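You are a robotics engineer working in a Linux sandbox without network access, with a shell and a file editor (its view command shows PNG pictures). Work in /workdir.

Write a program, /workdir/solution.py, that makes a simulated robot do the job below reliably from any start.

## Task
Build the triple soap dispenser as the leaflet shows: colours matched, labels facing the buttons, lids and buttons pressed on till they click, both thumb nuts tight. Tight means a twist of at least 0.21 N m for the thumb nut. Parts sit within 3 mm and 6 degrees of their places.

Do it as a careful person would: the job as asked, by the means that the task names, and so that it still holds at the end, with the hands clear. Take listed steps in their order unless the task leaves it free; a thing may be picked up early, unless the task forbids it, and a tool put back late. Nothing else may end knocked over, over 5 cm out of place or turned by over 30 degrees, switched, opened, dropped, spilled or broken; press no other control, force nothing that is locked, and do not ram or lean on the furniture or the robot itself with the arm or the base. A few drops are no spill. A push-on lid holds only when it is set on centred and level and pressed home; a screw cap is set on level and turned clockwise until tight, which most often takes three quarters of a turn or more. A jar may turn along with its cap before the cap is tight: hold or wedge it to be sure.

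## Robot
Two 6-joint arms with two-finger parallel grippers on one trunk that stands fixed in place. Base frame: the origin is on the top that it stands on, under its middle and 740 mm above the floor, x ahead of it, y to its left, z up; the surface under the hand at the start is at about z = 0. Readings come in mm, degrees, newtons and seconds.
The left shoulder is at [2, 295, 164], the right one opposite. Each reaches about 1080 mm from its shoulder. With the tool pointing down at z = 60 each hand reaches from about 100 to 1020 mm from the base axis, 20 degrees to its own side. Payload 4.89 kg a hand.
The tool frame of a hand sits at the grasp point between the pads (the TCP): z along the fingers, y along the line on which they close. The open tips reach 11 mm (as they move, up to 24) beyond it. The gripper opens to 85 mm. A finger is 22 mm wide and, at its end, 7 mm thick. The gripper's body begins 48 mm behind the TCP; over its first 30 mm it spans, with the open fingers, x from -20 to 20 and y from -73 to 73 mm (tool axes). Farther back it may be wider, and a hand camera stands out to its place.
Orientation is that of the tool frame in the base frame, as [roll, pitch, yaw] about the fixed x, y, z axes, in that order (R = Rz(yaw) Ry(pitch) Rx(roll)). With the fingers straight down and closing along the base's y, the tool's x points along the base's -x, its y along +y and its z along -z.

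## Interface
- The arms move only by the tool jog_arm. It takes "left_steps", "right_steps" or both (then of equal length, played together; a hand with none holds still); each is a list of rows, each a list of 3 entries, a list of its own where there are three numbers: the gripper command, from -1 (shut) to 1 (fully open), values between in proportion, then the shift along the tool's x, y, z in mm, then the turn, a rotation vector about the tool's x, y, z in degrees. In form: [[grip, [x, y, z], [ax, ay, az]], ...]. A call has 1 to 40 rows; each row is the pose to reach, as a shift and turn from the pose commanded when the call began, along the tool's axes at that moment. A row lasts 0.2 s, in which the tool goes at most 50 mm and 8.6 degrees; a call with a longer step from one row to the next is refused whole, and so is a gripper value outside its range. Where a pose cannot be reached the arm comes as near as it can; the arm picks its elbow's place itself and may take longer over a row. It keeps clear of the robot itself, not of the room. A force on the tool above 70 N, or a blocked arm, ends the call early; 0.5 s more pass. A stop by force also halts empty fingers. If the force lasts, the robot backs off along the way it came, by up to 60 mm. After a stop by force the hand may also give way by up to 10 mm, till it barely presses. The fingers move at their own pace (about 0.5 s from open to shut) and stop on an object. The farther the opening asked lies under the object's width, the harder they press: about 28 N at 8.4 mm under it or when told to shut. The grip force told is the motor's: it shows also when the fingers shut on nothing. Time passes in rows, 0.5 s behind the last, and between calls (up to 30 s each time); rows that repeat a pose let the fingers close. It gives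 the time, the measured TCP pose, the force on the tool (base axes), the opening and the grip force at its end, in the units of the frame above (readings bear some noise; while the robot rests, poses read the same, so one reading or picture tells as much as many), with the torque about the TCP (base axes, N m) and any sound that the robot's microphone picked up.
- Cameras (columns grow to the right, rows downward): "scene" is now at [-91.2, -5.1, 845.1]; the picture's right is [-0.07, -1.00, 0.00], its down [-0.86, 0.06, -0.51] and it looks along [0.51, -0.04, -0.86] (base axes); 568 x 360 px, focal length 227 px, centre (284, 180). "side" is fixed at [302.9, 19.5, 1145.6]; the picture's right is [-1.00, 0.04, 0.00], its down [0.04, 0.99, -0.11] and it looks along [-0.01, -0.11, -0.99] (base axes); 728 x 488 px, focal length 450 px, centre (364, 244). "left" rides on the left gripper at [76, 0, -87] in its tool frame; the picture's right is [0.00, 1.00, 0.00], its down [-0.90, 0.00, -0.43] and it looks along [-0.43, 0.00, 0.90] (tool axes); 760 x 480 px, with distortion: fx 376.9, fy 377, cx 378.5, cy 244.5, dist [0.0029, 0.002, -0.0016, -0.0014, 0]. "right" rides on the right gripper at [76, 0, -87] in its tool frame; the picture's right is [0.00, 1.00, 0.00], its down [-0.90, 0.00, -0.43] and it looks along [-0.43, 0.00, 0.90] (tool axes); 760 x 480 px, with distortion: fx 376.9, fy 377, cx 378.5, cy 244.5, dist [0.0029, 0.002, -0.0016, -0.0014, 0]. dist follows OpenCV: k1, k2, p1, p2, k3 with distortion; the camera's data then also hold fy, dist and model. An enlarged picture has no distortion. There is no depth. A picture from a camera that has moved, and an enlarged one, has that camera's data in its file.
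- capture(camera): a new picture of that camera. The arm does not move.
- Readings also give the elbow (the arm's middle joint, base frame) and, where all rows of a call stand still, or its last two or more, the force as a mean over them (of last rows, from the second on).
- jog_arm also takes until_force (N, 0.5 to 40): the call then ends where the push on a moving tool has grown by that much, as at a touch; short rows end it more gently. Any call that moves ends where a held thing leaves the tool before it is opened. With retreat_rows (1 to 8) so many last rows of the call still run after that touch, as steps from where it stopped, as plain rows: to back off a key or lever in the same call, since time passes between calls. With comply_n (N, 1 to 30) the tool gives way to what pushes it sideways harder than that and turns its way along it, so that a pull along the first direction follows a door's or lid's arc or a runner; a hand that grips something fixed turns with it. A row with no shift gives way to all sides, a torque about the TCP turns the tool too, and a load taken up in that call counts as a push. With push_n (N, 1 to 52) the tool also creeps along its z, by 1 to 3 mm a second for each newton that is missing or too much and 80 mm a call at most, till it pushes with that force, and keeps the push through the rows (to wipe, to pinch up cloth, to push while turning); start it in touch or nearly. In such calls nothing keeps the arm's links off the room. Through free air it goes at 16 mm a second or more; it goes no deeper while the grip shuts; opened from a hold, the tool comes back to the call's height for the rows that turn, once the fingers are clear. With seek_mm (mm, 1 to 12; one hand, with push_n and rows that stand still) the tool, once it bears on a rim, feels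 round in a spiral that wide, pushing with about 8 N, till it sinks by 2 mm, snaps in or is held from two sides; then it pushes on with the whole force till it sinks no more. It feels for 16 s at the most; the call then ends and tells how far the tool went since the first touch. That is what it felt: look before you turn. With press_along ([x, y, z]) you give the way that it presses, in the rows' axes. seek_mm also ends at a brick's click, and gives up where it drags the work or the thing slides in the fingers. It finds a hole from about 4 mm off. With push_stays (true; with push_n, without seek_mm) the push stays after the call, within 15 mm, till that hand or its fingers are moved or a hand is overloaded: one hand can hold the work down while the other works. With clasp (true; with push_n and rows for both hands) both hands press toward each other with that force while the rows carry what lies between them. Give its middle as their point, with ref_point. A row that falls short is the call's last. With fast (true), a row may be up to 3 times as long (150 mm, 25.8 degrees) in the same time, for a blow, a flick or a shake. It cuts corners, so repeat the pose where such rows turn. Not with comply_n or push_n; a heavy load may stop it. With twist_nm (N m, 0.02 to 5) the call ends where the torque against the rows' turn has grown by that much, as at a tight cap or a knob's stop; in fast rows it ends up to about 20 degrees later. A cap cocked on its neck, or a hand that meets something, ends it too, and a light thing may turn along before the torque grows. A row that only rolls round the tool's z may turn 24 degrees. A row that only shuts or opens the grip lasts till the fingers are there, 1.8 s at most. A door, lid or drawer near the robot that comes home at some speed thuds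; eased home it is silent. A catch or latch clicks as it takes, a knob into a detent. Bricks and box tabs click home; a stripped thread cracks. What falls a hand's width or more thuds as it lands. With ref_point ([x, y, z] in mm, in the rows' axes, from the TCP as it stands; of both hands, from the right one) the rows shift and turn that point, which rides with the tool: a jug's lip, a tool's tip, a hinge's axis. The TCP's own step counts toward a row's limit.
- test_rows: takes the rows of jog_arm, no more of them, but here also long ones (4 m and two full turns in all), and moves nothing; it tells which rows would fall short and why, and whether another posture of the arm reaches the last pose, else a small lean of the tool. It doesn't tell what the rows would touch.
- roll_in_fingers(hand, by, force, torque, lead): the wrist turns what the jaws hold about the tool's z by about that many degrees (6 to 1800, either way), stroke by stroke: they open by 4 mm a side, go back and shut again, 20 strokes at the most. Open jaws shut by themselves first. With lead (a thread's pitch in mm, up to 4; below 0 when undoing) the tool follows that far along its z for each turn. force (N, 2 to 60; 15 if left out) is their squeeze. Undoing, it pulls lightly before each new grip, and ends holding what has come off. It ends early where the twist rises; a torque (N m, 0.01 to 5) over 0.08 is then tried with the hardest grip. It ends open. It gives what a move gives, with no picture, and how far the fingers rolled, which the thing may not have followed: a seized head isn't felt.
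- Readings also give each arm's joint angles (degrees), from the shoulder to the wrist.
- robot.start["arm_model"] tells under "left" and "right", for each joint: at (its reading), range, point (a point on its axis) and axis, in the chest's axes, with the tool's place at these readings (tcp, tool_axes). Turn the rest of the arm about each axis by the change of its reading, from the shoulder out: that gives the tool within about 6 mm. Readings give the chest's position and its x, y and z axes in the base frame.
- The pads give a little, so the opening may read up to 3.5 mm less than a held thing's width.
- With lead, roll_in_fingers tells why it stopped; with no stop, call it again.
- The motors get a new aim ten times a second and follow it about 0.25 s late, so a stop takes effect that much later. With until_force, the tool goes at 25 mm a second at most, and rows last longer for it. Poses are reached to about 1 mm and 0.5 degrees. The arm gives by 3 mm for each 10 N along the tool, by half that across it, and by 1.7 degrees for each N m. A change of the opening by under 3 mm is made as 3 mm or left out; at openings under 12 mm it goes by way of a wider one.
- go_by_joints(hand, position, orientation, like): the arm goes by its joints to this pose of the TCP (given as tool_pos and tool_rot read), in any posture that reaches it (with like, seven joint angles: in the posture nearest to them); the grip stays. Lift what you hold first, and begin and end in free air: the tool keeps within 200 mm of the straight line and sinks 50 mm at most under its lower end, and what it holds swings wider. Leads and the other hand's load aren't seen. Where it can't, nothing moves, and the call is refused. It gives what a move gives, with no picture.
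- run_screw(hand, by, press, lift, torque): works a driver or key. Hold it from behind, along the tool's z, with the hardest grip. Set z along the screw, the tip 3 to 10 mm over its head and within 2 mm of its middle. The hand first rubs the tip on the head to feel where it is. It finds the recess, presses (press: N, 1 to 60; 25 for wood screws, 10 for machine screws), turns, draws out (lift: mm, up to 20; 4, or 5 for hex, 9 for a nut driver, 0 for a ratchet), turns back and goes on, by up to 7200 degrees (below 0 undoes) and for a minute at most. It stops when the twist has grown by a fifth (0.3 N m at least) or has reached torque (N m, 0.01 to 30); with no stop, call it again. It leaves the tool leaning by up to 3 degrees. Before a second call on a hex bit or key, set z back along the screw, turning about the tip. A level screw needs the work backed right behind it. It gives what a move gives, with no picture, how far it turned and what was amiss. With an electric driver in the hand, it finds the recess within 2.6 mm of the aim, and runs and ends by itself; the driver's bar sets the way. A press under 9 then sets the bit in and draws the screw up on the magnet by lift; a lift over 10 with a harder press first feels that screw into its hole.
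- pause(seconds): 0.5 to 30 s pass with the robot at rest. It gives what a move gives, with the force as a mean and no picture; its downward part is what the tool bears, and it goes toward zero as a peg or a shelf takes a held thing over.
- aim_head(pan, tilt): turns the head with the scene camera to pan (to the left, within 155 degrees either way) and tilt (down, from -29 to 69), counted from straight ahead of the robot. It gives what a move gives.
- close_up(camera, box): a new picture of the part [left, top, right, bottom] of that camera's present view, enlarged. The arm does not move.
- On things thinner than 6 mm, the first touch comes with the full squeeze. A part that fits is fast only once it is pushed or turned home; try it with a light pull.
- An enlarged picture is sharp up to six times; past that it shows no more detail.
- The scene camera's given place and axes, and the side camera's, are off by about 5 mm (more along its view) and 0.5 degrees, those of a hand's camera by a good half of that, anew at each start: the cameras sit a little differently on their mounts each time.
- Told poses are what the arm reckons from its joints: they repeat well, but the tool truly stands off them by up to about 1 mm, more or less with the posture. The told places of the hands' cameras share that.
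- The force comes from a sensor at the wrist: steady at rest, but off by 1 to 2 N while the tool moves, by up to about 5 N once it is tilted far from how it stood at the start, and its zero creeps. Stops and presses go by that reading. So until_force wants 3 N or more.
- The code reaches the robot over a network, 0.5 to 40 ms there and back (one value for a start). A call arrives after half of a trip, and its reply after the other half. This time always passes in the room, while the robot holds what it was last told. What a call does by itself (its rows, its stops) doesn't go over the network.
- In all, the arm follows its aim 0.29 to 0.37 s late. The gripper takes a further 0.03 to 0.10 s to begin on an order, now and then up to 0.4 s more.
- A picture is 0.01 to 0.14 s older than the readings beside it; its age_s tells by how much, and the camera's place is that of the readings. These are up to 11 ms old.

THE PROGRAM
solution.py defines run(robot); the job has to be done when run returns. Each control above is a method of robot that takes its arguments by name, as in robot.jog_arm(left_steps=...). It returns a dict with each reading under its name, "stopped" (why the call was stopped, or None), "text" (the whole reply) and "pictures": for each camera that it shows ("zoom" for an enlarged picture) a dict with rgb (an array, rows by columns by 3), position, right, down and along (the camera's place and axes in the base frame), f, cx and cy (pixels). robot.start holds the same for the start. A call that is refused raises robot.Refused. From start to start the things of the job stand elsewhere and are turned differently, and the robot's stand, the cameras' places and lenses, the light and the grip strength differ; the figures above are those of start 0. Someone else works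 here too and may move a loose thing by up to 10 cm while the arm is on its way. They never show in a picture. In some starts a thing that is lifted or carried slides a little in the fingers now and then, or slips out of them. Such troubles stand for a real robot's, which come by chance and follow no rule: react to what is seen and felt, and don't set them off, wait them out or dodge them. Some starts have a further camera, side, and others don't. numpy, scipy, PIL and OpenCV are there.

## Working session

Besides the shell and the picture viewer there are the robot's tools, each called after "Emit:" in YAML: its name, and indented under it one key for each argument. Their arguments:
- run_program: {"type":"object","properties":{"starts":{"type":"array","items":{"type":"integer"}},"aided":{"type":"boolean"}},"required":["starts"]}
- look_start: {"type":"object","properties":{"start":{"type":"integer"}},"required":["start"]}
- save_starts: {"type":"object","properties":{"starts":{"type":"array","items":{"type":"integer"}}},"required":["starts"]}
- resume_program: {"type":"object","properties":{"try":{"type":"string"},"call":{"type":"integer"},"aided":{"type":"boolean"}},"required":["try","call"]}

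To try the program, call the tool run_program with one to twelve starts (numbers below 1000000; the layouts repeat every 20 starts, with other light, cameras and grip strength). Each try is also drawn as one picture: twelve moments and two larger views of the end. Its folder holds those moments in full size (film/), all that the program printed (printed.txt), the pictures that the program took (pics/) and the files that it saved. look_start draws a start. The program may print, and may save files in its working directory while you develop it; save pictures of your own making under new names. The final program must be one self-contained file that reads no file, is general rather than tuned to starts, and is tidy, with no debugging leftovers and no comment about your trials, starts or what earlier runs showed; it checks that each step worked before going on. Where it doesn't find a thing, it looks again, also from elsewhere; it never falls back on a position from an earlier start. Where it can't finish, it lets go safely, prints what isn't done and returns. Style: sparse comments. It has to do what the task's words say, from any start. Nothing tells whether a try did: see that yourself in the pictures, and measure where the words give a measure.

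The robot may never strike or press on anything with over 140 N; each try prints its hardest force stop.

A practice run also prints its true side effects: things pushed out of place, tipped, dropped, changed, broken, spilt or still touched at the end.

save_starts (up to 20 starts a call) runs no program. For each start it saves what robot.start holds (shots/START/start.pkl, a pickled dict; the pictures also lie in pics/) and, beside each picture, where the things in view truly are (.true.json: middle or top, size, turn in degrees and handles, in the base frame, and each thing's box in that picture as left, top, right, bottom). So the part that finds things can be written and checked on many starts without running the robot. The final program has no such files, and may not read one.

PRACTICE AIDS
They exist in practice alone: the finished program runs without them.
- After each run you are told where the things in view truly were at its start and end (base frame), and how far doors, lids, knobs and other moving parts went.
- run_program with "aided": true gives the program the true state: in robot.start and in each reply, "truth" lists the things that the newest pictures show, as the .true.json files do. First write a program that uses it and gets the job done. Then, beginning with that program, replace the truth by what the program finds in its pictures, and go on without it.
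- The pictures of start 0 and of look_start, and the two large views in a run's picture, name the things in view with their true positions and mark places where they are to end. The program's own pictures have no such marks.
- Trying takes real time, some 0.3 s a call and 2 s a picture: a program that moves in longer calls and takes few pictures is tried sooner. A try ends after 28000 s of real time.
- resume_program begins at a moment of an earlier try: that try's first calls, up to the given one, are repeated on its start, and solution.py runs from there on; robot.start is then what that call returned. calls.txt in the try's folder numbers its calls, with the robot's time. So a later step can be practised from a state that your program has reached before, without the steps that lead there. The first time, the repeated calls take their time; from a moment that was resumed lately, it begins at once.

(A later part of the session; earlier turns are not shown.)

```bash
cd /workdir && cat src/a_core.py src/b_shapes.py
```

```text
"""Builds the triple soap dispenser: nozzles, valves, tanks, lids, buttons, lock bar, thumb nuts.

Lengths are in mm, angles in degrees, poses are 4 x 4 matrices in the base frame.
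"""
import copy
import functools
import itertools
from collections import namedtuple

import cv2
import numpy as np
from scipy import ndimage
from scipy.optimize import least_squares
from scipy.spatial import cKDTree
from scipy.spatial.transform import Rotation

# ---------------------------------------------------------------- poses

UP = np.array([0.0, 0.0, 1.0])


def turn(vector):
    return Rotation.from_rotvec(np.array(vector, float), degrees=True).as_matrix()


def turn_of(matrix):
    return Rotation.from_matrix(matrix[:3, :3]).as_rotvec(degrees=True)


def pose(place=(0, 0, 0), axes=None, yaw=0.0):
    T = np.eye(4)
    T[:3, :3] = turn([0, 0, yaw]) if axes is None else axes
    T[:3, 3] = place
    return T


def inv(T):
    return pose(-T[:3, :3].T @ T[:3, 3], T[:3, :3].T)


def apply(T, points):
    return np.asarray(points, float) @ T[:3, :3].T + T[:3, 3]


def yaw_of(T):
    return np.degrees(np.arctan2(T[1, 0], T[0, 0]))


def tilt_of(T):
    return np.degrees(np.arccos(np.clip(T[2, 2], -1, 1)))


def wrap(angle, period=360.0):
    return (angle + period / 2) % period - period / 2


def norm(v):
    return np.linalg.norm(v, axis=-1)


def unit(v):
    v = np.asarray(v, float)
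    return v / np.maximum(norm(v), 1e-9)[..., None]


def raised(T, by):
    return pose([0, 0, by]) @ T


def pointing_down(place, yaw=0.0, lean=0.0):
    """Tool pose; at yaw 0 the hand camera is on the robot's side, lean 25 makes it look straight down."""
    return pose(place, turn([0, 0, yaw]) @ np.diag([-1.0, 1.0, -1.0]) @ turn([0, lean, 0]))


# ---------------------------------------------------------------- shapes

class Solid:
    """A closed surface through a run of rings, listed from the bottom outside upward."""

    def __init__(self, rings, hollow=False, at=None):
        m, n = len(rings), len(rings[0])
        self.points = np.concatenate(rings)
        if at is not None:
            self.points = apply(at, self.points)
        faces = []
        for i, j in itertools.product(range(m if hollow else m - 1), range(n)):
            low, high, k = i * n, (i + 1) % m * n, (j + 1) % n
            faces += [(low + j, low + k, high + k), (low + j, high + k, high + j)]
        if not hollow:
            top = (m - 1) * n
            faces += [f for j in range(1, n - 1) for f in ((0, j + 1, j), (top, top + j, top + j + 1))]
        self.faces = np.array(faces)
        a, b, c = self.points[self.faces.T]
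        self.normals = unit(np.cross(b - a, c - a))
        self.levels = (self.normals * a).sum(1)
        owner = {(f[k], f[(k + 1) % 3]): i for i, f in enumerate(faces) for k in range(3)}
        self.edges = np.array([(p, q, i, owner[q, p]) for (p, q), i in owner.items()])

    def moved(self, T):
        other = copy.copy(self)
        other.points, other.normals = apply(T, self.points), self.normals @ T[:3, :3].T
        other.levels = self.levels + other.normals @ T[:3, 3]
        return other

    def facing(self, eye):
        return self.normals @ eye > self.levels

    def outline(self, eye):
        """Ends of the outline's edges, and their trust: a face seen at a grazing angle mirrors what lies beside it."""
        front = self.facing(eye)
        edges = self.edges[front[self.edges[:, 2]] & ~front[self.edges[:, 3]]]
        a, b = self.points[edges[:, 0]], self.points[edges[:, 1]]
        ray = unit(a - eye)
        third = self.points[self.faces[edges[:, 2]]].sum(1) - 2 * a - b
        width = abs((third * unit(np.cross(b - a, ray))).sum(1))
        grazed = (abs((self.normals[edges[:, 2]] * ray).sum(1)) < 0.3) & (width > 0.45) & (width < 4)
        return a, b, np.where(grazed, 0.2, 1.0)


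def lathe(profile, **options):
    a = np.linspace(0, 2 * np.pi, 28, endpoint=False)
    return Solid([np.c_[r * np.cos(a), r * np.sin(a), np.full(28, z)] for r, z in profile], **options)


def block(hx, hy, radius, profile, **options):
    """A rounded box; the profile lists (inset, height)."""
    rings = []
    for inset, z in profile:
        r = max(radius - inset, 0.05)
        rings.append(np.array([(sx * (hx - inset - r) + r * np.cos(a), sy * (hy - inset - r) + r * np.sin(a), z)
                               for k, (sx, sy) in enumerate(((1, 1), (-1, 1), (-1, -1), (1, -1)))
                               for a in (k + np.linspace(0, 1, 5 if radius > 0.5 else 2)) * np.pi / 2]))
    return Solid(rings, **options)


def box(x, y, z):
    return block((x[1] - x[0]) / 2, abs(y[1] - y[0]) / 2, 0, [(0, z[0]), (0, z[1])],
                 at=pose([sum(x) / 2, sum(y) / 2, 0]))


COLOURS = ("yellow", "red", "blue")
TRAY, TRAY_RIM, BAR_REST = 4.0, 12.0, 9.0
DECK, SHOULDER, STUD_TOP = 78.0, 169.0, 195.0
PITCH, POST, TAB, TAB_TOP = 70.0, 112.0, 47.2, 93.5


def frame_shape():
    """Origin on the table under the middle pocket, x toward the blue one, the buttons at -y."""
    shape = [(box((-125, 125), (-57, 40), (DECK - 6, DECK)), "metal"),
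             (box((-124, 124), (-50, 39), (4, DECK - 6)), None),
             (box((-125, 125), (-58, 68), (0, 4)), None)]
    for k, colour in enumerate(COLOURS):
        x = (k - 1) * PITCH
        rim = [(0, 0), (0, 8.2), (0.8, 9), (1.6, 9), (3.1, 7.5), (3.1, 0)]
        tab = [(0, DECK), (0, TAB_TOP - 1), (1, TAB_TOP)]
        shape += [(block(29.9, 29.9, 3.6, rim, hollow=True, at=pose([x, 0, DECK])), colour),
                  (block(15.7, 2.2, 0, tab, at=pose([x, -TAB, 0])), "metal")]
    post = [(7, DECK), (7, SHOULDER), (3.9, SHOULDER), (3.9, STUD_TOP - 1), (3, STUD_TOP)]
    return shape + [(lathe(post, at=pose([x, 0, 0])), "metal") for x in (-POST, POST)]


@functools.lru_cache(None)
def part_shape(kind, colour=None):
    """Origin in the middle of the underside; a tank's label is at -y."""
    if kind == "nozzle":
        return [(lathe([(3.9, 0), (10.35, 10), (10.35, 28), (16, 28), (16, 31), (12, 31), (12, 41.8), (10.8, 43),
                        (9.3, 43), (8, 41.7), (8, 29)]), "grey")]
    if kind == "valve":
        return [(lathe([(6.3, 0), (7.3, 1), (7.3, 10.9), (6.3, 11.9), (4.9, 11.9), (4.9, 19.3), (6.3, 20.7),
                        (6.3, 30), (5.3, 31)]), "green")]
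    if kind == "tank":
        cup = [(3, 3.5), (3, 0), (0.8, 0), (0, 0.8), (0, 71.2), (0.8, 72), (1.8, 72), (3, 70.8), (3, 6.5)]
        return [(block(26, 26, 3.2, cup), colour), (lathe([(12.7, 3.45), (12.7, 3.5)]), "hole")]
    if kind == "lid":
        return [(block(22.6, 22.6, 1.5, [(1, 0), (0, 1), (0, 6)]), colour),
                (block(26, 26, 3.2, [(0, 6), (0, 11), (1, 12)]), colour),
                (lathe([(9, 12), (9, 23), (8, 24)]), colour)]
    if kind == "button":
        return [(block(20, 7, 3.2, [(0, 0), (0, 23.2), (1.8, 25)]), colour),
                (box((-16, 16), (-3, 3), (-0.05, 0)), "hole")]
    if kind == "bar":
        holes = [(lathe([(5.2, 8), (5.2, 8.05)], at=pose([x, 0, 0])), "metal") for x in (-POST, POST)]
        return [(block(123, 13, 0, [(0, 0), (0, 8)]), "metal")] + holes
    return [(lathe([(14.7, 5), (14.7, 16)]), "black"), (lathe([(4.25, 16), (4.25, 16.05)]), "metal"),
            (lathe([(8, 0), (8, 5)]), None)]


def tip_reach(opening):
    """How far the finger tips stand beyond the TCP."""
    return np.sqrt(57.5 ** 2 - (opening / 2 - 5.5) ** 2) - 33.0


@functools.lru_cache(64)
def gripper_shape(opening):
    """Convex pieces in the tool frame; the first two are the pads, the last is the camera."""
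    half, tip = opening / 2, tip_reach(opening)
    arc = np.linspace(0, np.pi / 2, 5)
    pad = np.r_[[[-10.85, tip - 37.5], [10.85, tip - 37.5]],
                np.c_[6.1 + 4.75 * np.cos(arc), tip - 4.75 + 4.75 * np.sin(arc)],
                np.c_[-6.1 - 4.75 * np.sin(arc), tip - 4.75 + 4.75 * np.cos(arc)]]
    swing = np.arctan2(tip + 33, half - 5.5) - 0.99
    knee = np.array([30.6 + 31.7 * np.cos(swing), -83.5 + 31.7 * np.sin(swing)])
    outer = np.array([[half + 14, tip - 37.5], [half + 2, tip - 37.5], [25, -92], knee + [5, -5], knee + [6, 2],
                      [half + 31, tip - 48]])
    inner = np.array([[half + 14, tip - 42], [half + 1.5, tip - 40], [7, -78], [20, -82]])
    sides = [turn([0, 0, 0]), turn([0, 0, 180])]
    shape = [(Solid([np.c_[pad, np.full(len(pad), y)] for y in (half, half + 7.5)],
                    at=pose(axes=side @ turn([90, 0, 0]))), "black") for side in sides]
    for side in sides:
        at = pose(axes=side @ np.array([[0, 0, 1], [1, 0, 0], [0, 1, 0]]))
        back = np.array([[half + 14.5, tip - 6], [half + 7, tip - 6], [half + 7, tip - 40], [half + 14.5, tip - 40]])
        shape += [(Solid([np.c_[edge, np.full(len(edge), x)] for x in (-width, width)], at=at), None)
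                  for edge, width in ((back, 8), (outer, 14), (inner, 19.5))]
    return shape + [(solid, None) for solid in (
        box((-19.5, 19.5), (-40, 40), (-95, -60)), lathe([(40, -290), (38, -99), (26, -88)]),
        box((-58, -30), (-17, 17), (-130, -82)), box((30, 100), (-18, 18), (-130, -80)))]


@functools.lru_cache(None)
def surface_points(solid, spacing=3.0):
    points = []
    for a, b, c in solid.points[solid.faces]:
        n = int(max(norm(b - a), norm(c - a)) / spacing) + 1
        u, v = np.triu_indices(n + 1)
        points.append(a + np.outer(u / n, b - a) + np.outer((v - u) / n, c - a))
    points = np.concatenate(points)
    return points[np.unique(np.round(points / spacing), axis=0, return_index=True)[1]]


def clearance(tool, opening, cloud):
    """Distance from the gripper to the nearest of the points, at most 30."""
    points = apply(inv(tool), cloud)
    points = points[(abs(points[:, :2]) < (130, 105)).all(1) & (points[:, 2] < 55)]
    least = 30.0
    for solid, _ in gripper_shape(round(opening)):
        gap = norm(np.maximum(0, np.maximum(solid.points.min(0) - points, points - solid.points.max(0))))
        near = gap < max(least, 0.01)
        if near.any():
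            planes = (points[near] @ solid.normals.T - solid.levels).max(1)
            least = min(least, np.where(gap[near] > 0, np.maximum(planes, gap[near]), planes).min())
    return least


FRAME = frame_shape()
HOLDER = lathe([(14, 0), (14, 28)])
```

```bash
cd /workdir && cat src/e_arm.py
```

```text
# ---------------------------------------------------------------- arms

class Trouble(Exception):
    """A step that did not work."""


class Arm:
    def __init__(self, robot, side, readings):
        self.robot, self.side, self.readings = robot, side, readings
        self.sign = 1 if side == "left" else -1
        model = robot.start["arm_model"][side]
        points = np.array(model["point"]) + robot.start["chest position"]
        self.base = points[0]
        self.offset = abs((points[6] - points[0]) @ model["axis"][1])
        self.wrist_length = abs((np.array(model["tcp"]) - model["point"][5]) @ model["axis"][6])
        self.upper, self.fore = (norm(np.cross(points[k + 1] - points[k], model["axis"][1])) for k in (2, 3))
        self.wall, self.leaflet = 550.0, 450.0
        self.aim = self.tool
        self.grip = 1.0
        self.mount, self.gains = np.eye(4), np.ones(3)
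        self.holding, self.held, self.span = None, None, 0.0
        self.wide = View(robot.start["pictures"][side])
        self.camera = inv(self.tool) @ self.wide.told
        self.stirred = False
        self.heard = ""

    @property
    def tool(self):
        angles = self.readings[self.side + "_tool_rot"]
        return pose(self.readings[self.side + "_tool_pos"], Rotation.from_euler("xyz", angles, degrees=True).as_matrix())

    @property
    def opening(self):
        return float(self.readings[self.side + "_opening"])

    @property
    def force(self):
        return np.array(self.readings[self.side + "_contact_force"], float)

    @property
    def torque(self):
        return np.array(self.readings[self.side + "_ft_torque"], float)

    @property
    def slipped(self):
        return self.opening < 0.6 * self.span

    def call(self, name, **arguments):
        reply = getattr(self.robot, name)(**arguments)
        self.readings.update(reply)
        self.stirred |= name == "jog_arm"
        self.heard += reply.get("heard", "")
        return reply

    def look(self, points=None, margin=6.0):
        """A picture from the hand camera, enlarged on the points if any are given."""
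        if self.stirred:
            self.call("pause", seconds=0.5)
            self.stirred = False
        box = None
        if points is not None:
            self.wide.T = self.tool @ self.camera @ self.mount
            pixels = self.wide.project(points)
            pad = margin * self.wide.scale(np.mean(points, 0))
            low, high = np.maximum(pixels.min(0) - pad, 0), np.minimum(pixels.max(0) + pad, self.wide.size)
            share = max(((high - low) / self.wide.size).max(), 0.25)
            if share < 0.85:
                half = self.wide.size * share / 2
                middle = np.clip((low + high) / 2, half, self.wide.size - half)
                box = [int(v) for v in (*(middle - half), *(middle + half))]
        if box:
            view = View(self.call("close_up", camera=self.side, box=box)["pictures"]["zoom"], self.mount, self.gains)
        else:
            view = View(self.call("capture", camera=self.side)["pictures"][self.side], self.mount, self.gains)
        view.tool = view.told @ inv(self.camera)
        view.hands = placed(gripper_shape(round(self.opening, 1))[:-3], view.tool)
        return view

    def arm_plane(self, place, axis):
        """The wrist's middle and the level direction in which the arm reaches out."""
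        wrist = place - self.wrist_length * axis
        d = wrist - self.base
        angle = np.arctan2(d[1], d[0]) + self.sign * np.arcsin(min(self.offset / norm(d[:2]), 1.0))
        return wrist, np.array([np.cos(angle), np.sin(angle), 0.0])

    def unrolled(self, place, axis):
        """The tool's axes with its last joint at zero."""
        x = unit(np.cross(np.cross(UP, self.arm_plane(place, axis)[1]), axis))
        return np.c_[x, np.cross(axis, x), axis]

    def roll(self, T):
        return yaw_of(self.unrolled(T[:3, 3], T[:3, 2]).T @ T[:3, :3])

    def joints(self, T):
        """The elbow and the three corners of the wrist, how far the arm is stretched, and its level direction."""
        wrist, out = self.arm_plane(T[:3, 3], T[:3, 2])
        corner = wrist + 100 * self.unrolled(T[:3, 3], T[:3, 2])[:, 0]
        r, z = (corner - self.base) @ out, (corner - self.base)[2]
        stretch = np.hypot(r, z)
        bend = (self.upper ** 2 + stretch ** 2 - self.fore ** 2) / (2 * self.upper * stretch)
        rise = np.arctan2(z, r) + np.arccos(np.clip(bend, -1, 1))
        elbow = self.base + self.upper * (np.cos(rise) * out + np.sin(rise) * UP)
        return np.array([elbow, self.base + r * out + z * UP, corner, wrist]), stretch, out

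    def room(self, T):
        """Roughly how far the pose is from folding the arm, leaving its range, or meeting what stands around."""
        joints, stretch, out = self.joints(T)
        hand = apply(T, [[100, 0, -100], [-58, 0, -105], [0, 73, -60], [0, -73, -60], [0, 0, 20]])
        x, y, z = np.r_[joints, hand].T
        girth = np.r_[np.full(4, 60), np.full(5, 5)]
        ahead = np.where((abs(y) < 320) & (z < 370), np.maximum(self.leaflet + 0.3 * z, T[0, 3] + 95), 700)
        return min(stretch - 140, 800 - stretch, norm((hand - self.base) @ np.array([out, UP]).T).min() - 85,
                   norm((joints[3] - self.base)[:2]) - self.offset - 15, 4 * (173 - abs(self.roll(T))),
                   (self.wall - 10 - girth - self.sign * y).min(), (ahead - girth - x).min(),
                   (z - girth)[:-1].min() - 10, norm((T[:3, 3] - self.base * [1, -1, 1])[:2]) - 270)

    def between(self, a, b, step=36.0, swing=8.0):
        """Poses from a to b, easing in and out, that keep the last joint in its range."""
        first, last = self.roll(a), self.roll(b)

        def at(t):
            place, axis = a[:3, 3] + t * (b - a)[:3, 3], unit(a[:3, 2] + t * (b - a)[:3, 2])
            return pose(place, self.unrolled(place, axis) @ turn([0, 0, first + t * (last - first)]))

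        times = np.linspace(0, 1, 25)
        fine = [at(t) for t in times]
        spent = np.cumsum([0] + [max(norm((q - p)[:3, 3]) / step, norm(turn_of(inv(p) @ q)) / swing, 1e-6)
                                 for p, q in zip(fine, fine[1:])])
        shares = np.r_[0.4, np.ones(max(int(np.ceil(spent[-1] - 0.8)), 0)), 0.4]
        return [at(t) for t in np.interp(np.cumsum(shares) / shares.sum() * spent[-1], spent, times)]

    def rows(self, poses):
        rows, spin = [], np.zeros(3)
        for T in inv(self.aim) @ poses:
            spin = min(turn_of(T), turn_of(T) - 360 * unit(turn_of(T)), key=lambda v: norm(v - spin))
            rows.append([self.grip, T[:3, 3].tolist(), spin.tolist()])
        return {self.side + "_steps": rows}

    def play(self, poses, **options):
        """Goes through the poses; returns why the arm stopped early, if it did."""
        poses = list(poses)
        while poses:
            turned = np.cumsum([norm(turn_of(inv(p) @ q)) for p, q in zip([self.aim] + poses, poses[:40])])
            count = max(int((turned < 170).sum()), 1)
            stopped = self.call("jog_arm", **self.rows(poses[:count]), **options)["stopped"]
            if stopped:
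                self.aim = self.tool
                return stopped
            self.aim, poses = poses[count - 1], poses[count:]
        return None

    def route(self, stations, **pace):
        return [T for a, b in zip([self.aim] + list(stations), stations) for T in self.between(a, b, **pace)]

    def reaches(self, stations):
        try:
            reply = self.robot.test_rows(**self.rows(self.route(stations, step=400.0, swing=60.0)))
        except self.robot.Refused:
            return False
        return "short" not in reply["text"]

    def go(self, *stations, **pace):
        """Moves through free air."""
        if norm(turn_of(inv(self.tool) @ self.aim)) > 1:
            self.aim = self.tool
        for _ in range(2):
            stopped = self.play(self.route(stations, **pace))
            error = inv(self.tool) @ stations[-1]
            if not stopped and norm(error[:3, 3]) < 1.5 and norm(turn_of(error)) < 0.7:
                return
            self.aim, stations = self.tool, stations[-1:]
            if stopped or norm(error[:3, 3]) > 30:
                break
        if stopped or norm(error[:3, 3]) > 8:
            raise Trouble(f"the {self.side} arm stopped on its way: {stopped or 'out of reach'}")

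    def toward(self, T):
        """The aim that brings the measured pose nearest to T; the arm moves in whole mm and half degrees."""
        spin = turn(np.round(2 * turn_of(T @ inv(self.tool))) / 2)
        return pose(self.aim[:3, 3] + np.round((T - self.tool)[:3, 3]), spin @ self.aim[:3, :3])

    def line(self, target, step, **options):
        start, change = self.aim, inv(self.aim) @ target
        n = int(np.ceil(max(norm(change[:3, 3]) / step, norm(turn_of(change)) / 6, 1)))
        return self.play([start @ pose(change[:3, 3] * i / n, turn(turn_of(change) * i / n))
                          for i in range(1, n + 1)], **options)

    def spin(self, angle, step=23.5, **options):
        """Rolls the hand, clockwise as it looks."""
        n = int(np.ceil(abs(angle) / step))
        return self.play([self.aim @ pose(yaw=angle * i / n) for i in range(1, n + 1)], **options)

    def sink(self, depth, step=2.0, force=5.0):
        """Goes straight down; tells whether it touched something."""
        start, height = self.aim, self.tool[2, 3]
        stopped = self.line(raised(start, -depth), step, until_force=force)
        if stopped:
            self.aim = raised(start, self.tool[2, 3] - height)
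        return bool(stopped)

    def bear_down(self, force, zero, stride=3.0):
        """One step toward pressing down with that force, giving way to what pushes sideways."""
        felt = self.force - zero
        aside = np.clip(0.2 * felt[:2], -1.2, 1.2) * (norm(felt[:2]) > 1.2)
        self.play([pose([*aside, -np.clip(0.4 * (force - felt[2]), -30, stride)]) @ self.aim])
        return (self.force - zero)[2]

    def open(self, width):
        self.grip = float(np.clip(width / 42.5 - 1, -1, 1))
        for _ in range(3):
            self.play([self.aim])
            if abs(self.opening - width) < 3.5 if width else self.readings[self.side + "_grasp_force"] > 10:
                return
```

```bash
cd /workdir && cat src/f_job.py
```

```text
# ---------------------------------------------------------------- parts

# width, tips: where the fingers take it; waist: where they take it to turn it over; entry: how deep it slides into
# its seat; short: how far above the seat it is let go; push: how hard it is put in; period: its symmetry;
# falls: the turns that lay it down in its other ways of resting
Kind = namedtuple("Kind", "width tips waist grip_yaws grip_shifts entry short push period falls")
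ANY_YAW = range(0, 360, 15)
KINDS = {
    "nozzle": Kind(24.0, 32.5, 29.5, ANY_YAW, (0,), 28, 0, 8, 15, ((0, 73), (0, 180))),
    "valve": Kind(12.6, 15.0, 21.0, ANY_YAW, (0,), 17, 7, 22, 15, ((0, 93), (0, 180))),
    "tank": Kind(52.0, 47.0, 36.0, (0, 90, 180, 270), (0,), 14, 0, 8, 360, ((0, 90), (0, 180))),
    "lid": Kind(18.0, 13.5, 9.0, range(0, 360, 45), (0,), 6, 0, 9, 90, ((0, 90), (0, 145), (0, 180))),
    "button": Kind(40.0, 9.0, 14.0, (90, 270), (-3.5, 3.5), 16, 0, 9, 180, ((90, 0), (0, 90), (0, 180))),
    "bar": Kind(26.0, -5.0, 4.0, (0, 180), (0,), 26, 0, 8, 180, ((90, 0),)),
    "nut": Kind(29.5, 3.0, 10.5, ANY_YAW, (0,), 18, 12, 5, 15, ((0, 90), (0, 180))),
}
STEPS = ([("nozzle", None, [x, 0, DECK - 28]) for x in (-PITCH, 0, PITCH)]
         + [("valve", None, [x, 0, DECK - 2]) for x in (-PITCH, 0, PITCH)]
         + [(kind, colour, [(k - 1) * PITCH, y, z])
            for kind, y, z in (("tank", 0, DECK), ("lid", 0, DECK + 66), ("button", -TAB, DECK))
            for k, colour in enumerate(COLOURS)]
         + [("bar", None, [0, 0, SHOULDER])]
         + [("nut", None, [x, 0, SHOULDER + 8]) for x in (-POST, POST)])
GAPE = 9.0
TIGHT, TIGHT_ENOUGH = 0.33, 0.26  # N m
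LEANS = (0, 15, -15, 25, -25, 35, -35)
BLOCKED = 1000.0

# grasp: the tool's pose in the part's frame; ends: the poses, all as good, to which the part is to go
Move = namedtuple("Move", "grasp width ends")


def pad_drop(lean):
    """How far the corner of a leaning finger hangs below the middle of its tip."""
    return 6.1 * abs(np.sin(np.radians(lean))) + 4.75 * (1 - np.cos(np.radians(lean)))


class Part:
    def __init__(self, kind, colour, T=np.eye(4)):
        self.kind, self.colour, self.T = kind, colour, T
        self.shape, self.spec = part_shape(kind, colour), KINDS[kind]
        self.cloud = np.concatenate([surface_points(solid) for solid, _ in self.shape])
        self.corners = corners_of(self.shape)
        self.height = self.corners[:, 2].max()
        self.sure = False  # whether it is known which way up it lies
        self.labelled = kind != "tank"

    def middle(self, T=None):
        return apply(self.T if T is None else T, [0, 0, self.height / 2])

    def laid(self, axes, place):
        """The pose in which it rests on that place with these axes."""
        return pose(place - [*self.middle(pose(axes=axes))[:2], (self.corners @ axes[2]).min()], axes)

    def spun(self, T, yaw):
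        return nudged(T, np.array([0, 0, 0, 0, 0, yaw]), about=[0, 0, self.height / 2])

    def upright_moves(self, end, lean, floor, lift):
        """Moves that carry the standing part to the end pose or its like."""
        tips = max(self.spec.tips, floor + 1.5 - self.T[2, 3]) + pad_drop(lean) + lift
        ends = [end @ pose(yaw=a) for a in range(0, 360, self.spec.period)]
        return [Move(pointing_down([0, 0, tips], yaw, lean) @ pose([shift, 0, -tip_reach(self.spec.width)]),
                     self.spec.width, ends) for yaw in self.spec.grip_yaws for shift in self.spec.grip_shifts]

    def turning_moves(self, spot, lean):
        """Moves that take the part by its waist and set it on the spot, upright or a quarter turn nearer to that."""
        moves = []
        for yaw in ANY_YAW if self.spec.period == 15 else range(0, 360, 90):
            side = turn([0, 0, yaw])
            up = self.T[2, :3] @ side
            pitch = np.degrees(np.arctan2(-up[0], up[2]))
            if abs(pitch) > 170:
                pitch = np.copysign(180, lean) + wrap(pitch, 180)
            left = pitch - np.clip(pitch, -100, 100)
            width = np.ptp(self.corners @ side[:, 1])
            if abs(up[1]) > 0.35 or width > 60 or abs(lean - pitch + left) > 62:
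                continue
            end = self.laid(turn([0, left, 0]) @ side.T, spot)
            depth = min([-6 if self.kind == "tank" else 6] + [
                (self.spec.waist * T[2, 2] - (self.corners @ T[2, :3]).min() - 1.5 - pad_drop(a)) / np.cos(np.radians(a))
                for T, a in ((self.T, lean), (end, lean - pitch + left))])
            grasp = pointing_down([0, 0, self.spec.waist], yaw, lean - pitch) @ pose([0, 0, depth - tip_reach(width)])
            moves.append((abs(up[1]), Move(grasp, width, [self.spun(end, a) for a in ANY_YAW])))
        return [move for slope, move in moves if slope < min(m[0] for m in moves) + 0.07]

    def pinching_moves(self, ends, lean):
        """Moves that lift the part as it lies, by any two opposite sides."""
        cloud, moves = apply(self.T, self.cloud), []
        axis = self.T[:3, 0 if abs(self.T[2, 2]) > 0.95 else 2]
        lowest = max(cloud[:, 2].min() + 1.5 + pad_drop(lean), cloud[:, 2].max() - 30)
        for yaw, shift, lift in itertools.product(range(0, 360, 90), (0, -8, 8), (0, 4, 8)):
            tips = pointing_down([*self.middle()[:2], lowest + lift], np.degrees(np.arctan2(axis[1], axis[0])) + yaw, lean)
            x, y, z = (apply(inv(tips), cloud) - [shift, 0, 0]).T
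            between, firm = y[(abs(x) < 11) & (z < 0)], y[(abs(x) < 7) & (z < -2)]
            if len(firm) and np.ptp(between) < min(np.ptp(firm) + 0.6, 75):
                grasp = tips @ pose([shift, (firm.min() + firm.max()) / 2, -tip_reach(np.ptp(firm))])
                moves.append(Move(inv(self.T) @ grasp, np.ptp(firm), ends))
        return moves


# ---------------------------------------------------------------- what is where

class Scene:
    def __init__(self, arms):
        self.arms = arms
        self.frame = None
        self.trays, self.holders = [], []
        self.loose = []
        self.fitted = []  # their poses are relative to the frame

    def assembly(self, without=None):
        return FRAME + [(solid.moved(part.T), material) for part in self.fitted if part is not without
                        for solid, material in part.shape]

    def bodies(self, without=None, frame=True):
        found = placed(self.assembly(without), self.frame) if frame and self.frame is not None else []
        for part in self.loose:
            found += placed(part.shape, part.T) if part is not without else []
        for arm in self.arms:
            found += placed(arm.holding.shape, arm.tool @ arm.held) if arm.holding not in (None, without) else []
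        return found + [(HOLDER, None, pose(place)) for place in self.holders]

    def obstacles(self, without=None):
        clouds = [apply(part.T, part.cloud) for part in self.loose if part is not without]
        clouds += [surface_points(HOLDER) + place for place in self.holders]
        for T, half in self.trays:
            edge = np.linspace([-1, 1], [1, 1], 100)
            rim = np.r_[edge, -edge, edge[:, ::-1], -edge[:, ::-1]] * (half - 2)
            clouds.append(apply(T, np.c_[rim, np.full(400, TRAY_RIM)]))
        if self.frame is not None:
            clouds += [apply(self.frame, surface_points(solid)) for solid, _ in FRAME]
            clouds += [apply(self.frame @ part.T, part.cloud) for part in self.fitted if part is not without]
        return clouds

    def tray_depth(self, points):
        """How far the points lie inside a tray's edge."""
        depths = [(half - abs(apply(inv(T), points)[..., :2])).min(-1) for T, half in self.trays]
        return np.max(depths + [np.full(np.shape(points)[:-1], -200.0)], 0)

    def floor(self, place):
        return TRAY if len(self.trays) < 2 or self.tray_depth(place) > 0 else 0.0

    def rests(self, part, fallen, place):
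        """For each way in which the part may rest at that place, its poses at all headings."""
        level = place[2] if place[2] > DECK - 2 else self.floor(place)
        ways = [((0, 0), level)] + [(fall, level) for fall in part.spec.falls] * fallen
        if part.kind == "bar":
            ways = [((0, 0), level + BAR_REST)] + ways * fallen
        yaws = range(0, 180, 2 if part.kind == "bar" else 10)
        return [[part.laid(turn([0, 0, yaw]) @ turn([*fall, 0]), z * UP)
                 for yaw in (range(0, 360, 10) if fall[1] % 180 else yaws if part.spec.period > 15 else [0])]
                for fall, z in ways]

    def missing(self, kind, colour):
        have = self.loose + self.fitted + [arm.holding for arm in self.arms if arm.holding]
        return (sum(step[:2] == (kind, colour) for step in STEPS)
                - sum((part.kind, part.colour) == (kind, colour) for part in have))

    def measure(self, part, view):
        """Corrects a loose part's pose; gives how well the view bears it out."""
        sigmas = [4, 4, 1.5, 4, 4, 4] if tilt_of(part.T) > 5 else [4, 4, 0.4, 0, 0, 4 * (part.spec.period > 15)]
        T, rating = fit([view], part.shape, part.T, sigmas, (4, 2, 0.8), self.bodies(part), count=500)
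        note('seen', part.kind, part.colour, rating, T[:3, 3], yaw_of(T), 'moved', (T - part.T)[:3, 3])  #D
        part.T = T
        return rating

    def take_stock(self, arm, view, fallen=True):
        """Forgets the parts that have left their places, and notes the missing ones that the view shows."""
        for part in list(self.loose):
            rating, seen = agreement([view], part.shape, part.T, self.bodies(part), slack=2.0)
            if rating < 0.25 and seen > 0.4 and norm((part.middle() - view.eye)[:2]) < 250:
                note('gone', part.kind, part.colour, rating, seen)  #D
                self.loose.remove(part)
        for level in (-0.045, -0.07, -0.055):
            for T, half in find_trays(view, level):
                self.trays = [(T, half)] + [tray for tray in self.trays if norm((T - tray[0])[:3, 3]) > 200]
        known, found = self.bodies(), []
        for sort in dict.fromkeys(step[:2] for step in STEPS if self.missing(*step[:2])):
            rests = functools.partial(self.rests, Part(*sort), fallen)
            found += [(rating, Part(*sort, T)) for rating, T in find_parts(view, part_shape(*sort), rests, known)]
        tried = []
        for rating, part in sorted(found, key=lambda f: -f[0]):
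            taken = self.loose + [other for other in tried if other.kind == part.kind]
            free = all(norm((part.middle() - other.middle())[:2]) > 18 for other in taken)
            least = 0.4 if part.colour else 0.5
            if free and self.missing(part.kind, part.colour) and rating > least - 0.08:
                note('found', part.kind, part.colour, rating, part.middle(), tilt_of(part.T))  #D
                tried.append(part)
                if rating > 0.7 or self.measure(part, arm.look(apply(part.T, part.corners), 12)) > least:
                    part.sure = not fallen
                    self.loose.append(part)

    def evidence(self, part, T, views):
        """How well the views bear out that pose: its outline, and the holes that tell one end from the other."""
        known, ratings, bonus = self.bodies(part), [], 0.0
        holes = [piece for piece in part.shape if piece[1] == "hole"]
        for view in views:
            seen, rating = fit([view], part.shape, T, [1.5, 1.5, 0, 0, 0, 0], (3, 0.8), known)
            ratings.append(rating)
            around = known + placed(part.shape[:1], seen)
            if holes and Outline(view, holes, seen, around).seen > 0.7:
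                bonus += fit([view], holes, seen, [1, 1, 0, 0, 0, 0], (2, 0.8), around, seen[:3, :3])[1] - 0.3
        return np.mean(ratings) + 0.5 * np.clip(bonus, -0.3, 0.3)

    def settle(self, part, views):
        """Works out from views from several sides how a part lies; gives how well they bear it out."""
        known, starts = self.bodies(part), [part.T]
        for view in views:
            for _, guess in guesses(view, part.shape, functools.partial(self.rests, part, True), known):
                for T in (guess, part.spun(guess, 180)):
                    new = all(cKDTree(apply(other, part.corners)).query(apply(T, part.corners))[0].max() > 5
                              or T[:3, 2] @ other[:3, 2] < 0.9 for other in starts)
                    if new and norm((part.middle(T) - part.middle())[:2]) < 45:
                        starts.append(T)
        about = [0, 0, part.height / 2]
        fits = [fit(views, part.shape, T, [5, 5, 0.3, 0, 0, 8], (5, 2, 0.8), known, about=about) for T in starts[:24]]
        resting = [T for T, _ in sorted(fits, key=lambda f: -f[1])[:6]]
        leaning = [fit(views, part.shape, T, [12, 12, 12, 20, 20, 20], reaches, known, about=about)
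                   for T in resting for reaches in ((7, 4, 2, 0.8), (20, 14, 8, 4, 2, 0.8))]
        fits = ([(T, self.evidence(part, T, views)) for T in resting]
                + [(T, self.evidence(part, T, views) - 0.05) for T, _ in sorted(leaning, key=lambda f: -f[1])[:6]])
        note('lies', *[f"{r:.2f} t{tilt_of(T):.0f} h{np.degrees(np.arctan2(T[1, 2], T[0, 2])):.0f} z{part.middle(T)[2]:.0f};" for T, r in sorted(fits, key=lambda f: -f[1])[:6]])  #D
        part.T, rating = max(fits, key=lambda f: f[1])
        if part.kind == "bar" and tilt_of(part.T) > 90:
            part.T = part.T @ pose([0, 0, part.height], turn([180, 0, 0]))
        if part.spec.period == 15:
            part.T = part.T @ pose(yaw=np.degrees(np.arctan2(part.T[2, 1], part.T[2, 0])))
        return rating

    def track_frame(self, view, close=False):
        shape, others = self.assembly(), self.bodies(frame=False)
        rating = 0.0
        if self.frame is not None:
            level = raised(self.frame, -self.frame[2, 3])
            sigmas, reaches = ([1.5, 1.5, 0.4, 0, 0, 0.1], (2, 0.8)) if close else ([3, 3, 0.4, 0, 0, 1], (4, 1.5))
            T, rating = fit([view], shape, level, sigmas, reaches, others, about=apply(inv(level), view.tool[:3, 3]),
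                            count=2400)
            note('frame', close, rating, T[:3, 3], yaw_of(T), 'moved', (T - self.frame)[:3, 3])  #D
        if rating < 0.45:
            T = None if close else find_frame(view, shape, others)
            if T is None:
                return False
        self.frame = T
        return True

    def track_held(self, arm, view, fresh=False):
        """Corrects the pose of the part in the fingers, where it may have slid down or swung."""
        if arm.slipped:
            raise Trouble("it slipped out of the fingers")
        part, others = arm.holding, self.bodies(arm.holding)
        axes, pivot = turn([0, 0, yaw_of(view.tool @ pose(yaw=90)) - 90]), apply(inv(arm.held), [0, 0, 18])
        spin = 2 if part.kind == "lid" else 0.2
        sigmas = np.array([1.5, 0.4, 0.15, 0, 0.5, spin] if fresh else [0.15, 0.15, 0.3, 0, 0.4, spin / 4])
        view = copy.copy(view)
        view.benefit = 0.45

        def attempt(drop, swing, freedom, doubt):
            guess = raised(nudged(view.tool @ arm.held, np.array([0, 0, 0, 0, swing, 0]), axes, pivot), -drop)
            T, rating = fit([view], part.shape, guess, sigmas + freedom, (3, 1.5, 0.7), others, axes, pivot, 500)
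            return T, rating - doubt

        swings, doubt = ((-6, -3, 0, 3, 6), 0.03) if part.kind == "bar" else ((-16, -8, 8, 16), 0.2)
        fits = ([attempt(0, 0, 0, 0)] + [attempt(drop, 0, [0, 0, 4, 0, 0, 0], 0.05) for drop in range(-8, 25, 4)]
                + [attempt(0, swing, [0, 0, 1, 0, 5, 0], doubt) for swing in swings])
        T, rating = max(fits, key=lambda f: f[1])
        held = inv(view.tool) @ T
        note('held', rating, held[:3, 3], 'moved', (held - arm.held)[:3, 3], turn_of(held @ inv(arm.held)))  #D
        arm.held = held

    def rise(self, arm, part):
        """How far a picture shows a fitted part to stand above its seat; None if it doesn't show it there."""
        seat = self.frame @ part.T
        view = arm.look(apply(seat, part.corners), 20)
        T, rating = max((fit([view], part.shape, raised(seat, z), [1, 1, 4, 0, 0, 0.3], (4, 2, 0.8), self.bodies(part),
                             count=500) for z in (0, 6, 12)), key=lambda f: f[1])
        note('offset', rating, (T - seat)[:3, 3])  #D
        return (T - seat)[2, 3] if rating > 0.45 and norm((T - seat)[:2, 3]) < 3.5 else None


# ---------------------------------------------------------------- getting about

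class Pilot:
    def __init__(self, scene):
        self.scene, self.arms = scene, scene.arms
        self.failed = []  # tool poses that the hand could not get down to

    def park(self, arm):
        rest = pointing_down([400, arm.sign * 310, 600])
        if norm((arm.aim - rest)[:3, 3]) > 20:
            arm.go(*self.stations(arm, rest))

    def travel(self, arm, target):
        self.park(self.arms[arm is self.arms[0]])
        arm.go(*self.stations(arm, target))

    def stations(self, arm, target):
        """The way up, across and down to the target; it bows outward where the arm needs the room."""
        start = arm.aim
        if norm((target - start)[:2, 3]) < 12 and norm(turn_of(inv(start) @ target)) < 8:
            return [target]
        load = np.r_[[[0, 0, 30]], apply(arm.held, arm.holding.corners) if arm.holding else np.zeros((0, 3))]
        level = STUD_TOP + 20 + max(-(load @ T[2, :3]).min() for T in [start] + arm.between(start, target))
        up, over = (raised(T, np.clip(T[2, 3], level, level + 90) - T[2, 3]) for T in (start, target))
        across, via = arm.between(up, over), []
        for bow in (60, 120, 180):
            way = arm.between(up, via[0]) + arm.between(via[0], over) if via else across
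            if min(map(arm.room, way)) > min(arm.room(up), arm.room(over), 8) - 3:
                break
            via = [pose([bow, 0, 0]) @ across[len(across) // 2]]
        else:
            via = [pointing_down([360, arm.sign * 200, level + 40])]
        return [up] * int(abs(up - start).max() > 1) + via + [over] * int(abs(over - target).max() > 1) + [target]

    def cost(self, arm, T, opening, clouds, watch=None):
        """How awkward it is to come straight down to that pose; BLOCKED or more where it shouldn't be tried."""
        room = min(arm.room(raised(T, z)) for z in np.linspace(0, max(260 - T[2, 3], 40), 4))
        if room < 0:
            return np.inf
        cost = abs(arm.roll(T)) / 30 + max(0, 30 - room) / 3 + BLOCKED * (room < 8)
        cost += 60 * sum(norm((T - other)[:3, 3]) < 8 and abs(T[:3, 1] @ other[:3, 1]) > 0.8 for other in self.failed)
        joints = arm.joints(T)[0]
        links = np.linspace(joints[:-1], joints[1:], 7).reshape(-1, 3)
        for cloud in clouds:
            if any(norm(cloud - point).min() < 70 for point in links[links[:, 2] < cloud[:, 2].max() + 70]):
                return np.inf
            if norm(cloud[:, :2] - T[:2, 3]).min() < 190:
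                gap = min(clearance(raised(T, z), opening, cloud) for z in (0, 20, 50))
                if gap < -2:
                    return np.inf
                cost += max(0, 13 - gap) ** 2 / 5 + BLOCKED * (gap < 1.5)
                if watch is not None:
                    ray = (raised(T, 25) @ arm.camera)[:3, 3] - watch
                    along = (cloud - watch) @ unit(ray)
                    beside = norm(np.cross(cloud - watch, unit(ray)))
                    cost += 6 * ((along > 20) & (along < norm(ray)) & (beside < 6)).any()
        return cost

    def end_cost(self, arm, part, end, grasp, width, clouds):
        return self.cost(arm, end @ grasp, width + GAPE, clouds, apply(end, [0, 0, part.spec.entry]))

    def best_end(self, arm, ends):
        """The one of these poses to which the arm brings its part most easily."""
        clouds, grasp = self.scene.obstacles(), inv(arm.held)
        costs = [self.end_cost(arm, arm.holding, end, grasp, arm.span, clouds) for end in ends]
        for k in np.argsort(costs):
            if costs[k] < np.inf and self.can_descend(arm, ends[k] @ grasp):
                return ends[k]
        raise Trouble("the hand has no room to put it there")

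    def can_descend(self, arm, T):
        self.park(self.arms[arm is self.arms[0]])
        return arm.reaches(self.stations(arm, raised(T, 60)) + [T])

    def by_nearness(self, place):
        return self.arms[::1 if place[1] > self.scene.frame[1, 3] else -1]

    def plan(self, part, choices):
        """The arm and the best move from the first of the lists of moves that has one it can make."""
        clouds = self.scene.obstacles(part)
        for arm, moves in itertools.product(self.by_nearness(part.middle()), choices):
            options, memo = [], {}
            for move in moves:
                cost = self.cost(arm, part.T @ move.grasp, move.width + GAPE, clouds)
                if cost < BLOCKED and move.ends:
                    ends = {tuple(np.round(T @ move.grasp, 1).ravel() + 0.0): T for T in move.ends}
                    memo.update({key: self.end_cost(arm, part, T, move.grasp, move.width, clouds)
                                 for key, T in ends.items() if key not in memo})
                    options.append((cost + min(memo[key] for key in ends), move))
            for cost, move in sorted(options, key=lambda o: o[0])[:4]:
                if cost < BLOCKED and self.can_descend(arm, part.T @ move.grasp):
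                    note('plan', arm.side, 180 - tilt_of(part.T @ move.grasp), cost, arm.roll(part.T @ move.grasp), arm.room(part.T @ move.grasp), 'to tilt', tilt_of(move.ends[0]), move.ends[0][:3, 3])  #D
                    return arm, move
        return None

    def free_spots(self, part):
        """Clear places, on a tray if there are any, that both hands reach from straight above; the best first."""
        spots = np.array([(x, y, 0.0) for x in range(250, int(self.arms[0].leaflet) - 30, 15) for y in range(-345, 350, 15)])
        space = cKDTree(np.concatenate(self.scene.obstacles(part))[:, :2]).query(spots[:, :2])[0]
        merit = (np.minimum(space, 75) + 20 * (self.scene.tray_depth(spots) > 0)
                 - 0.05 * norm(spots - part.middle()) - 0.06 * abs(spots[:, 1]))
        chosen = []
        for spot in spots[np.argsort(-merit)][:(space > 40).sum()]:
            if (len(chosen) < 5 and all(norm(spot - other) > 80 for other in chosen)
                    and all(arm.room(pointing_down(spot + z * UP)) > 15 for arm in self.arms for z in (30, 260))):
                chosen.append(spot + self.scene.floor(spot) * UP)
        return chosen

    def plan_fitting(self, part, seat):
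        if tilt_of(part.T) > 20:
            return None
        floor, leans = self.scene.floor(part.middle()), LEANS[:1] if part.kind == "nut" else LEANS
        return self.plan(part, [part.upright_moves(seat, lean, floor, lift) for lean in leans for lift in (0, 4)])

    def plan_restaging(self, part):
        """A move that stands the part up in the clear or, failing that, lays it where that can be done."""
        spots, leans = self.free_spots(part), LEANS + (45, -45, 55)
        clouds, later, memo = self.scene.obstacles(part), copy.copy(part), {}
        tree = cKDTree(np.concatenate(clouds)[:, :2])

        def handy(T):
            later.T, key = T, tuple(np.round([*part.middle(T), *(10 * T[:3, 2])]) + 0.0)
            if tilt_of(T) < 5:
                return part.kind == "nozzle" or tree.query(apply(T, part.cloud[::10])[:, :2])[0].min() > 6
            if key not in memo:
                memo[key] = any(self.cost(arm, T @ move.grasp, move.width + GAPE, clouds) < 40 for lean in leans[-5:]
                                for move in later.turning_moves(T[:3, 3], lean) for arm in self.arms)
            return memo[key]

        def choices():
            for spot in self.scene.holders if part.kind == "nozzle" and tilt_of(part.T) < 100 else spots:
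                lists = [[move._replace(ends=list(filter(handy, move.ends))) for move in part.turning_moves(spot, lean)]
                         for lean in leans]
                yield lists if tilt_of(part.T) < 20 else [sum(lists, [])]
            for spot in spots:
                ends = list(filter(handy, (part.spun(part.laid(part.T[:3, :3], spot), yaw) for yaw in ANY_YAW)))
                yield [part.pinching_moves(ends, lean) for lean in leans if ends]

        for lists in choices():
            plan = self.plan(part, lists)
            if plan:
                return plan
        raise Trouble("it lies where no hand can take it")
```

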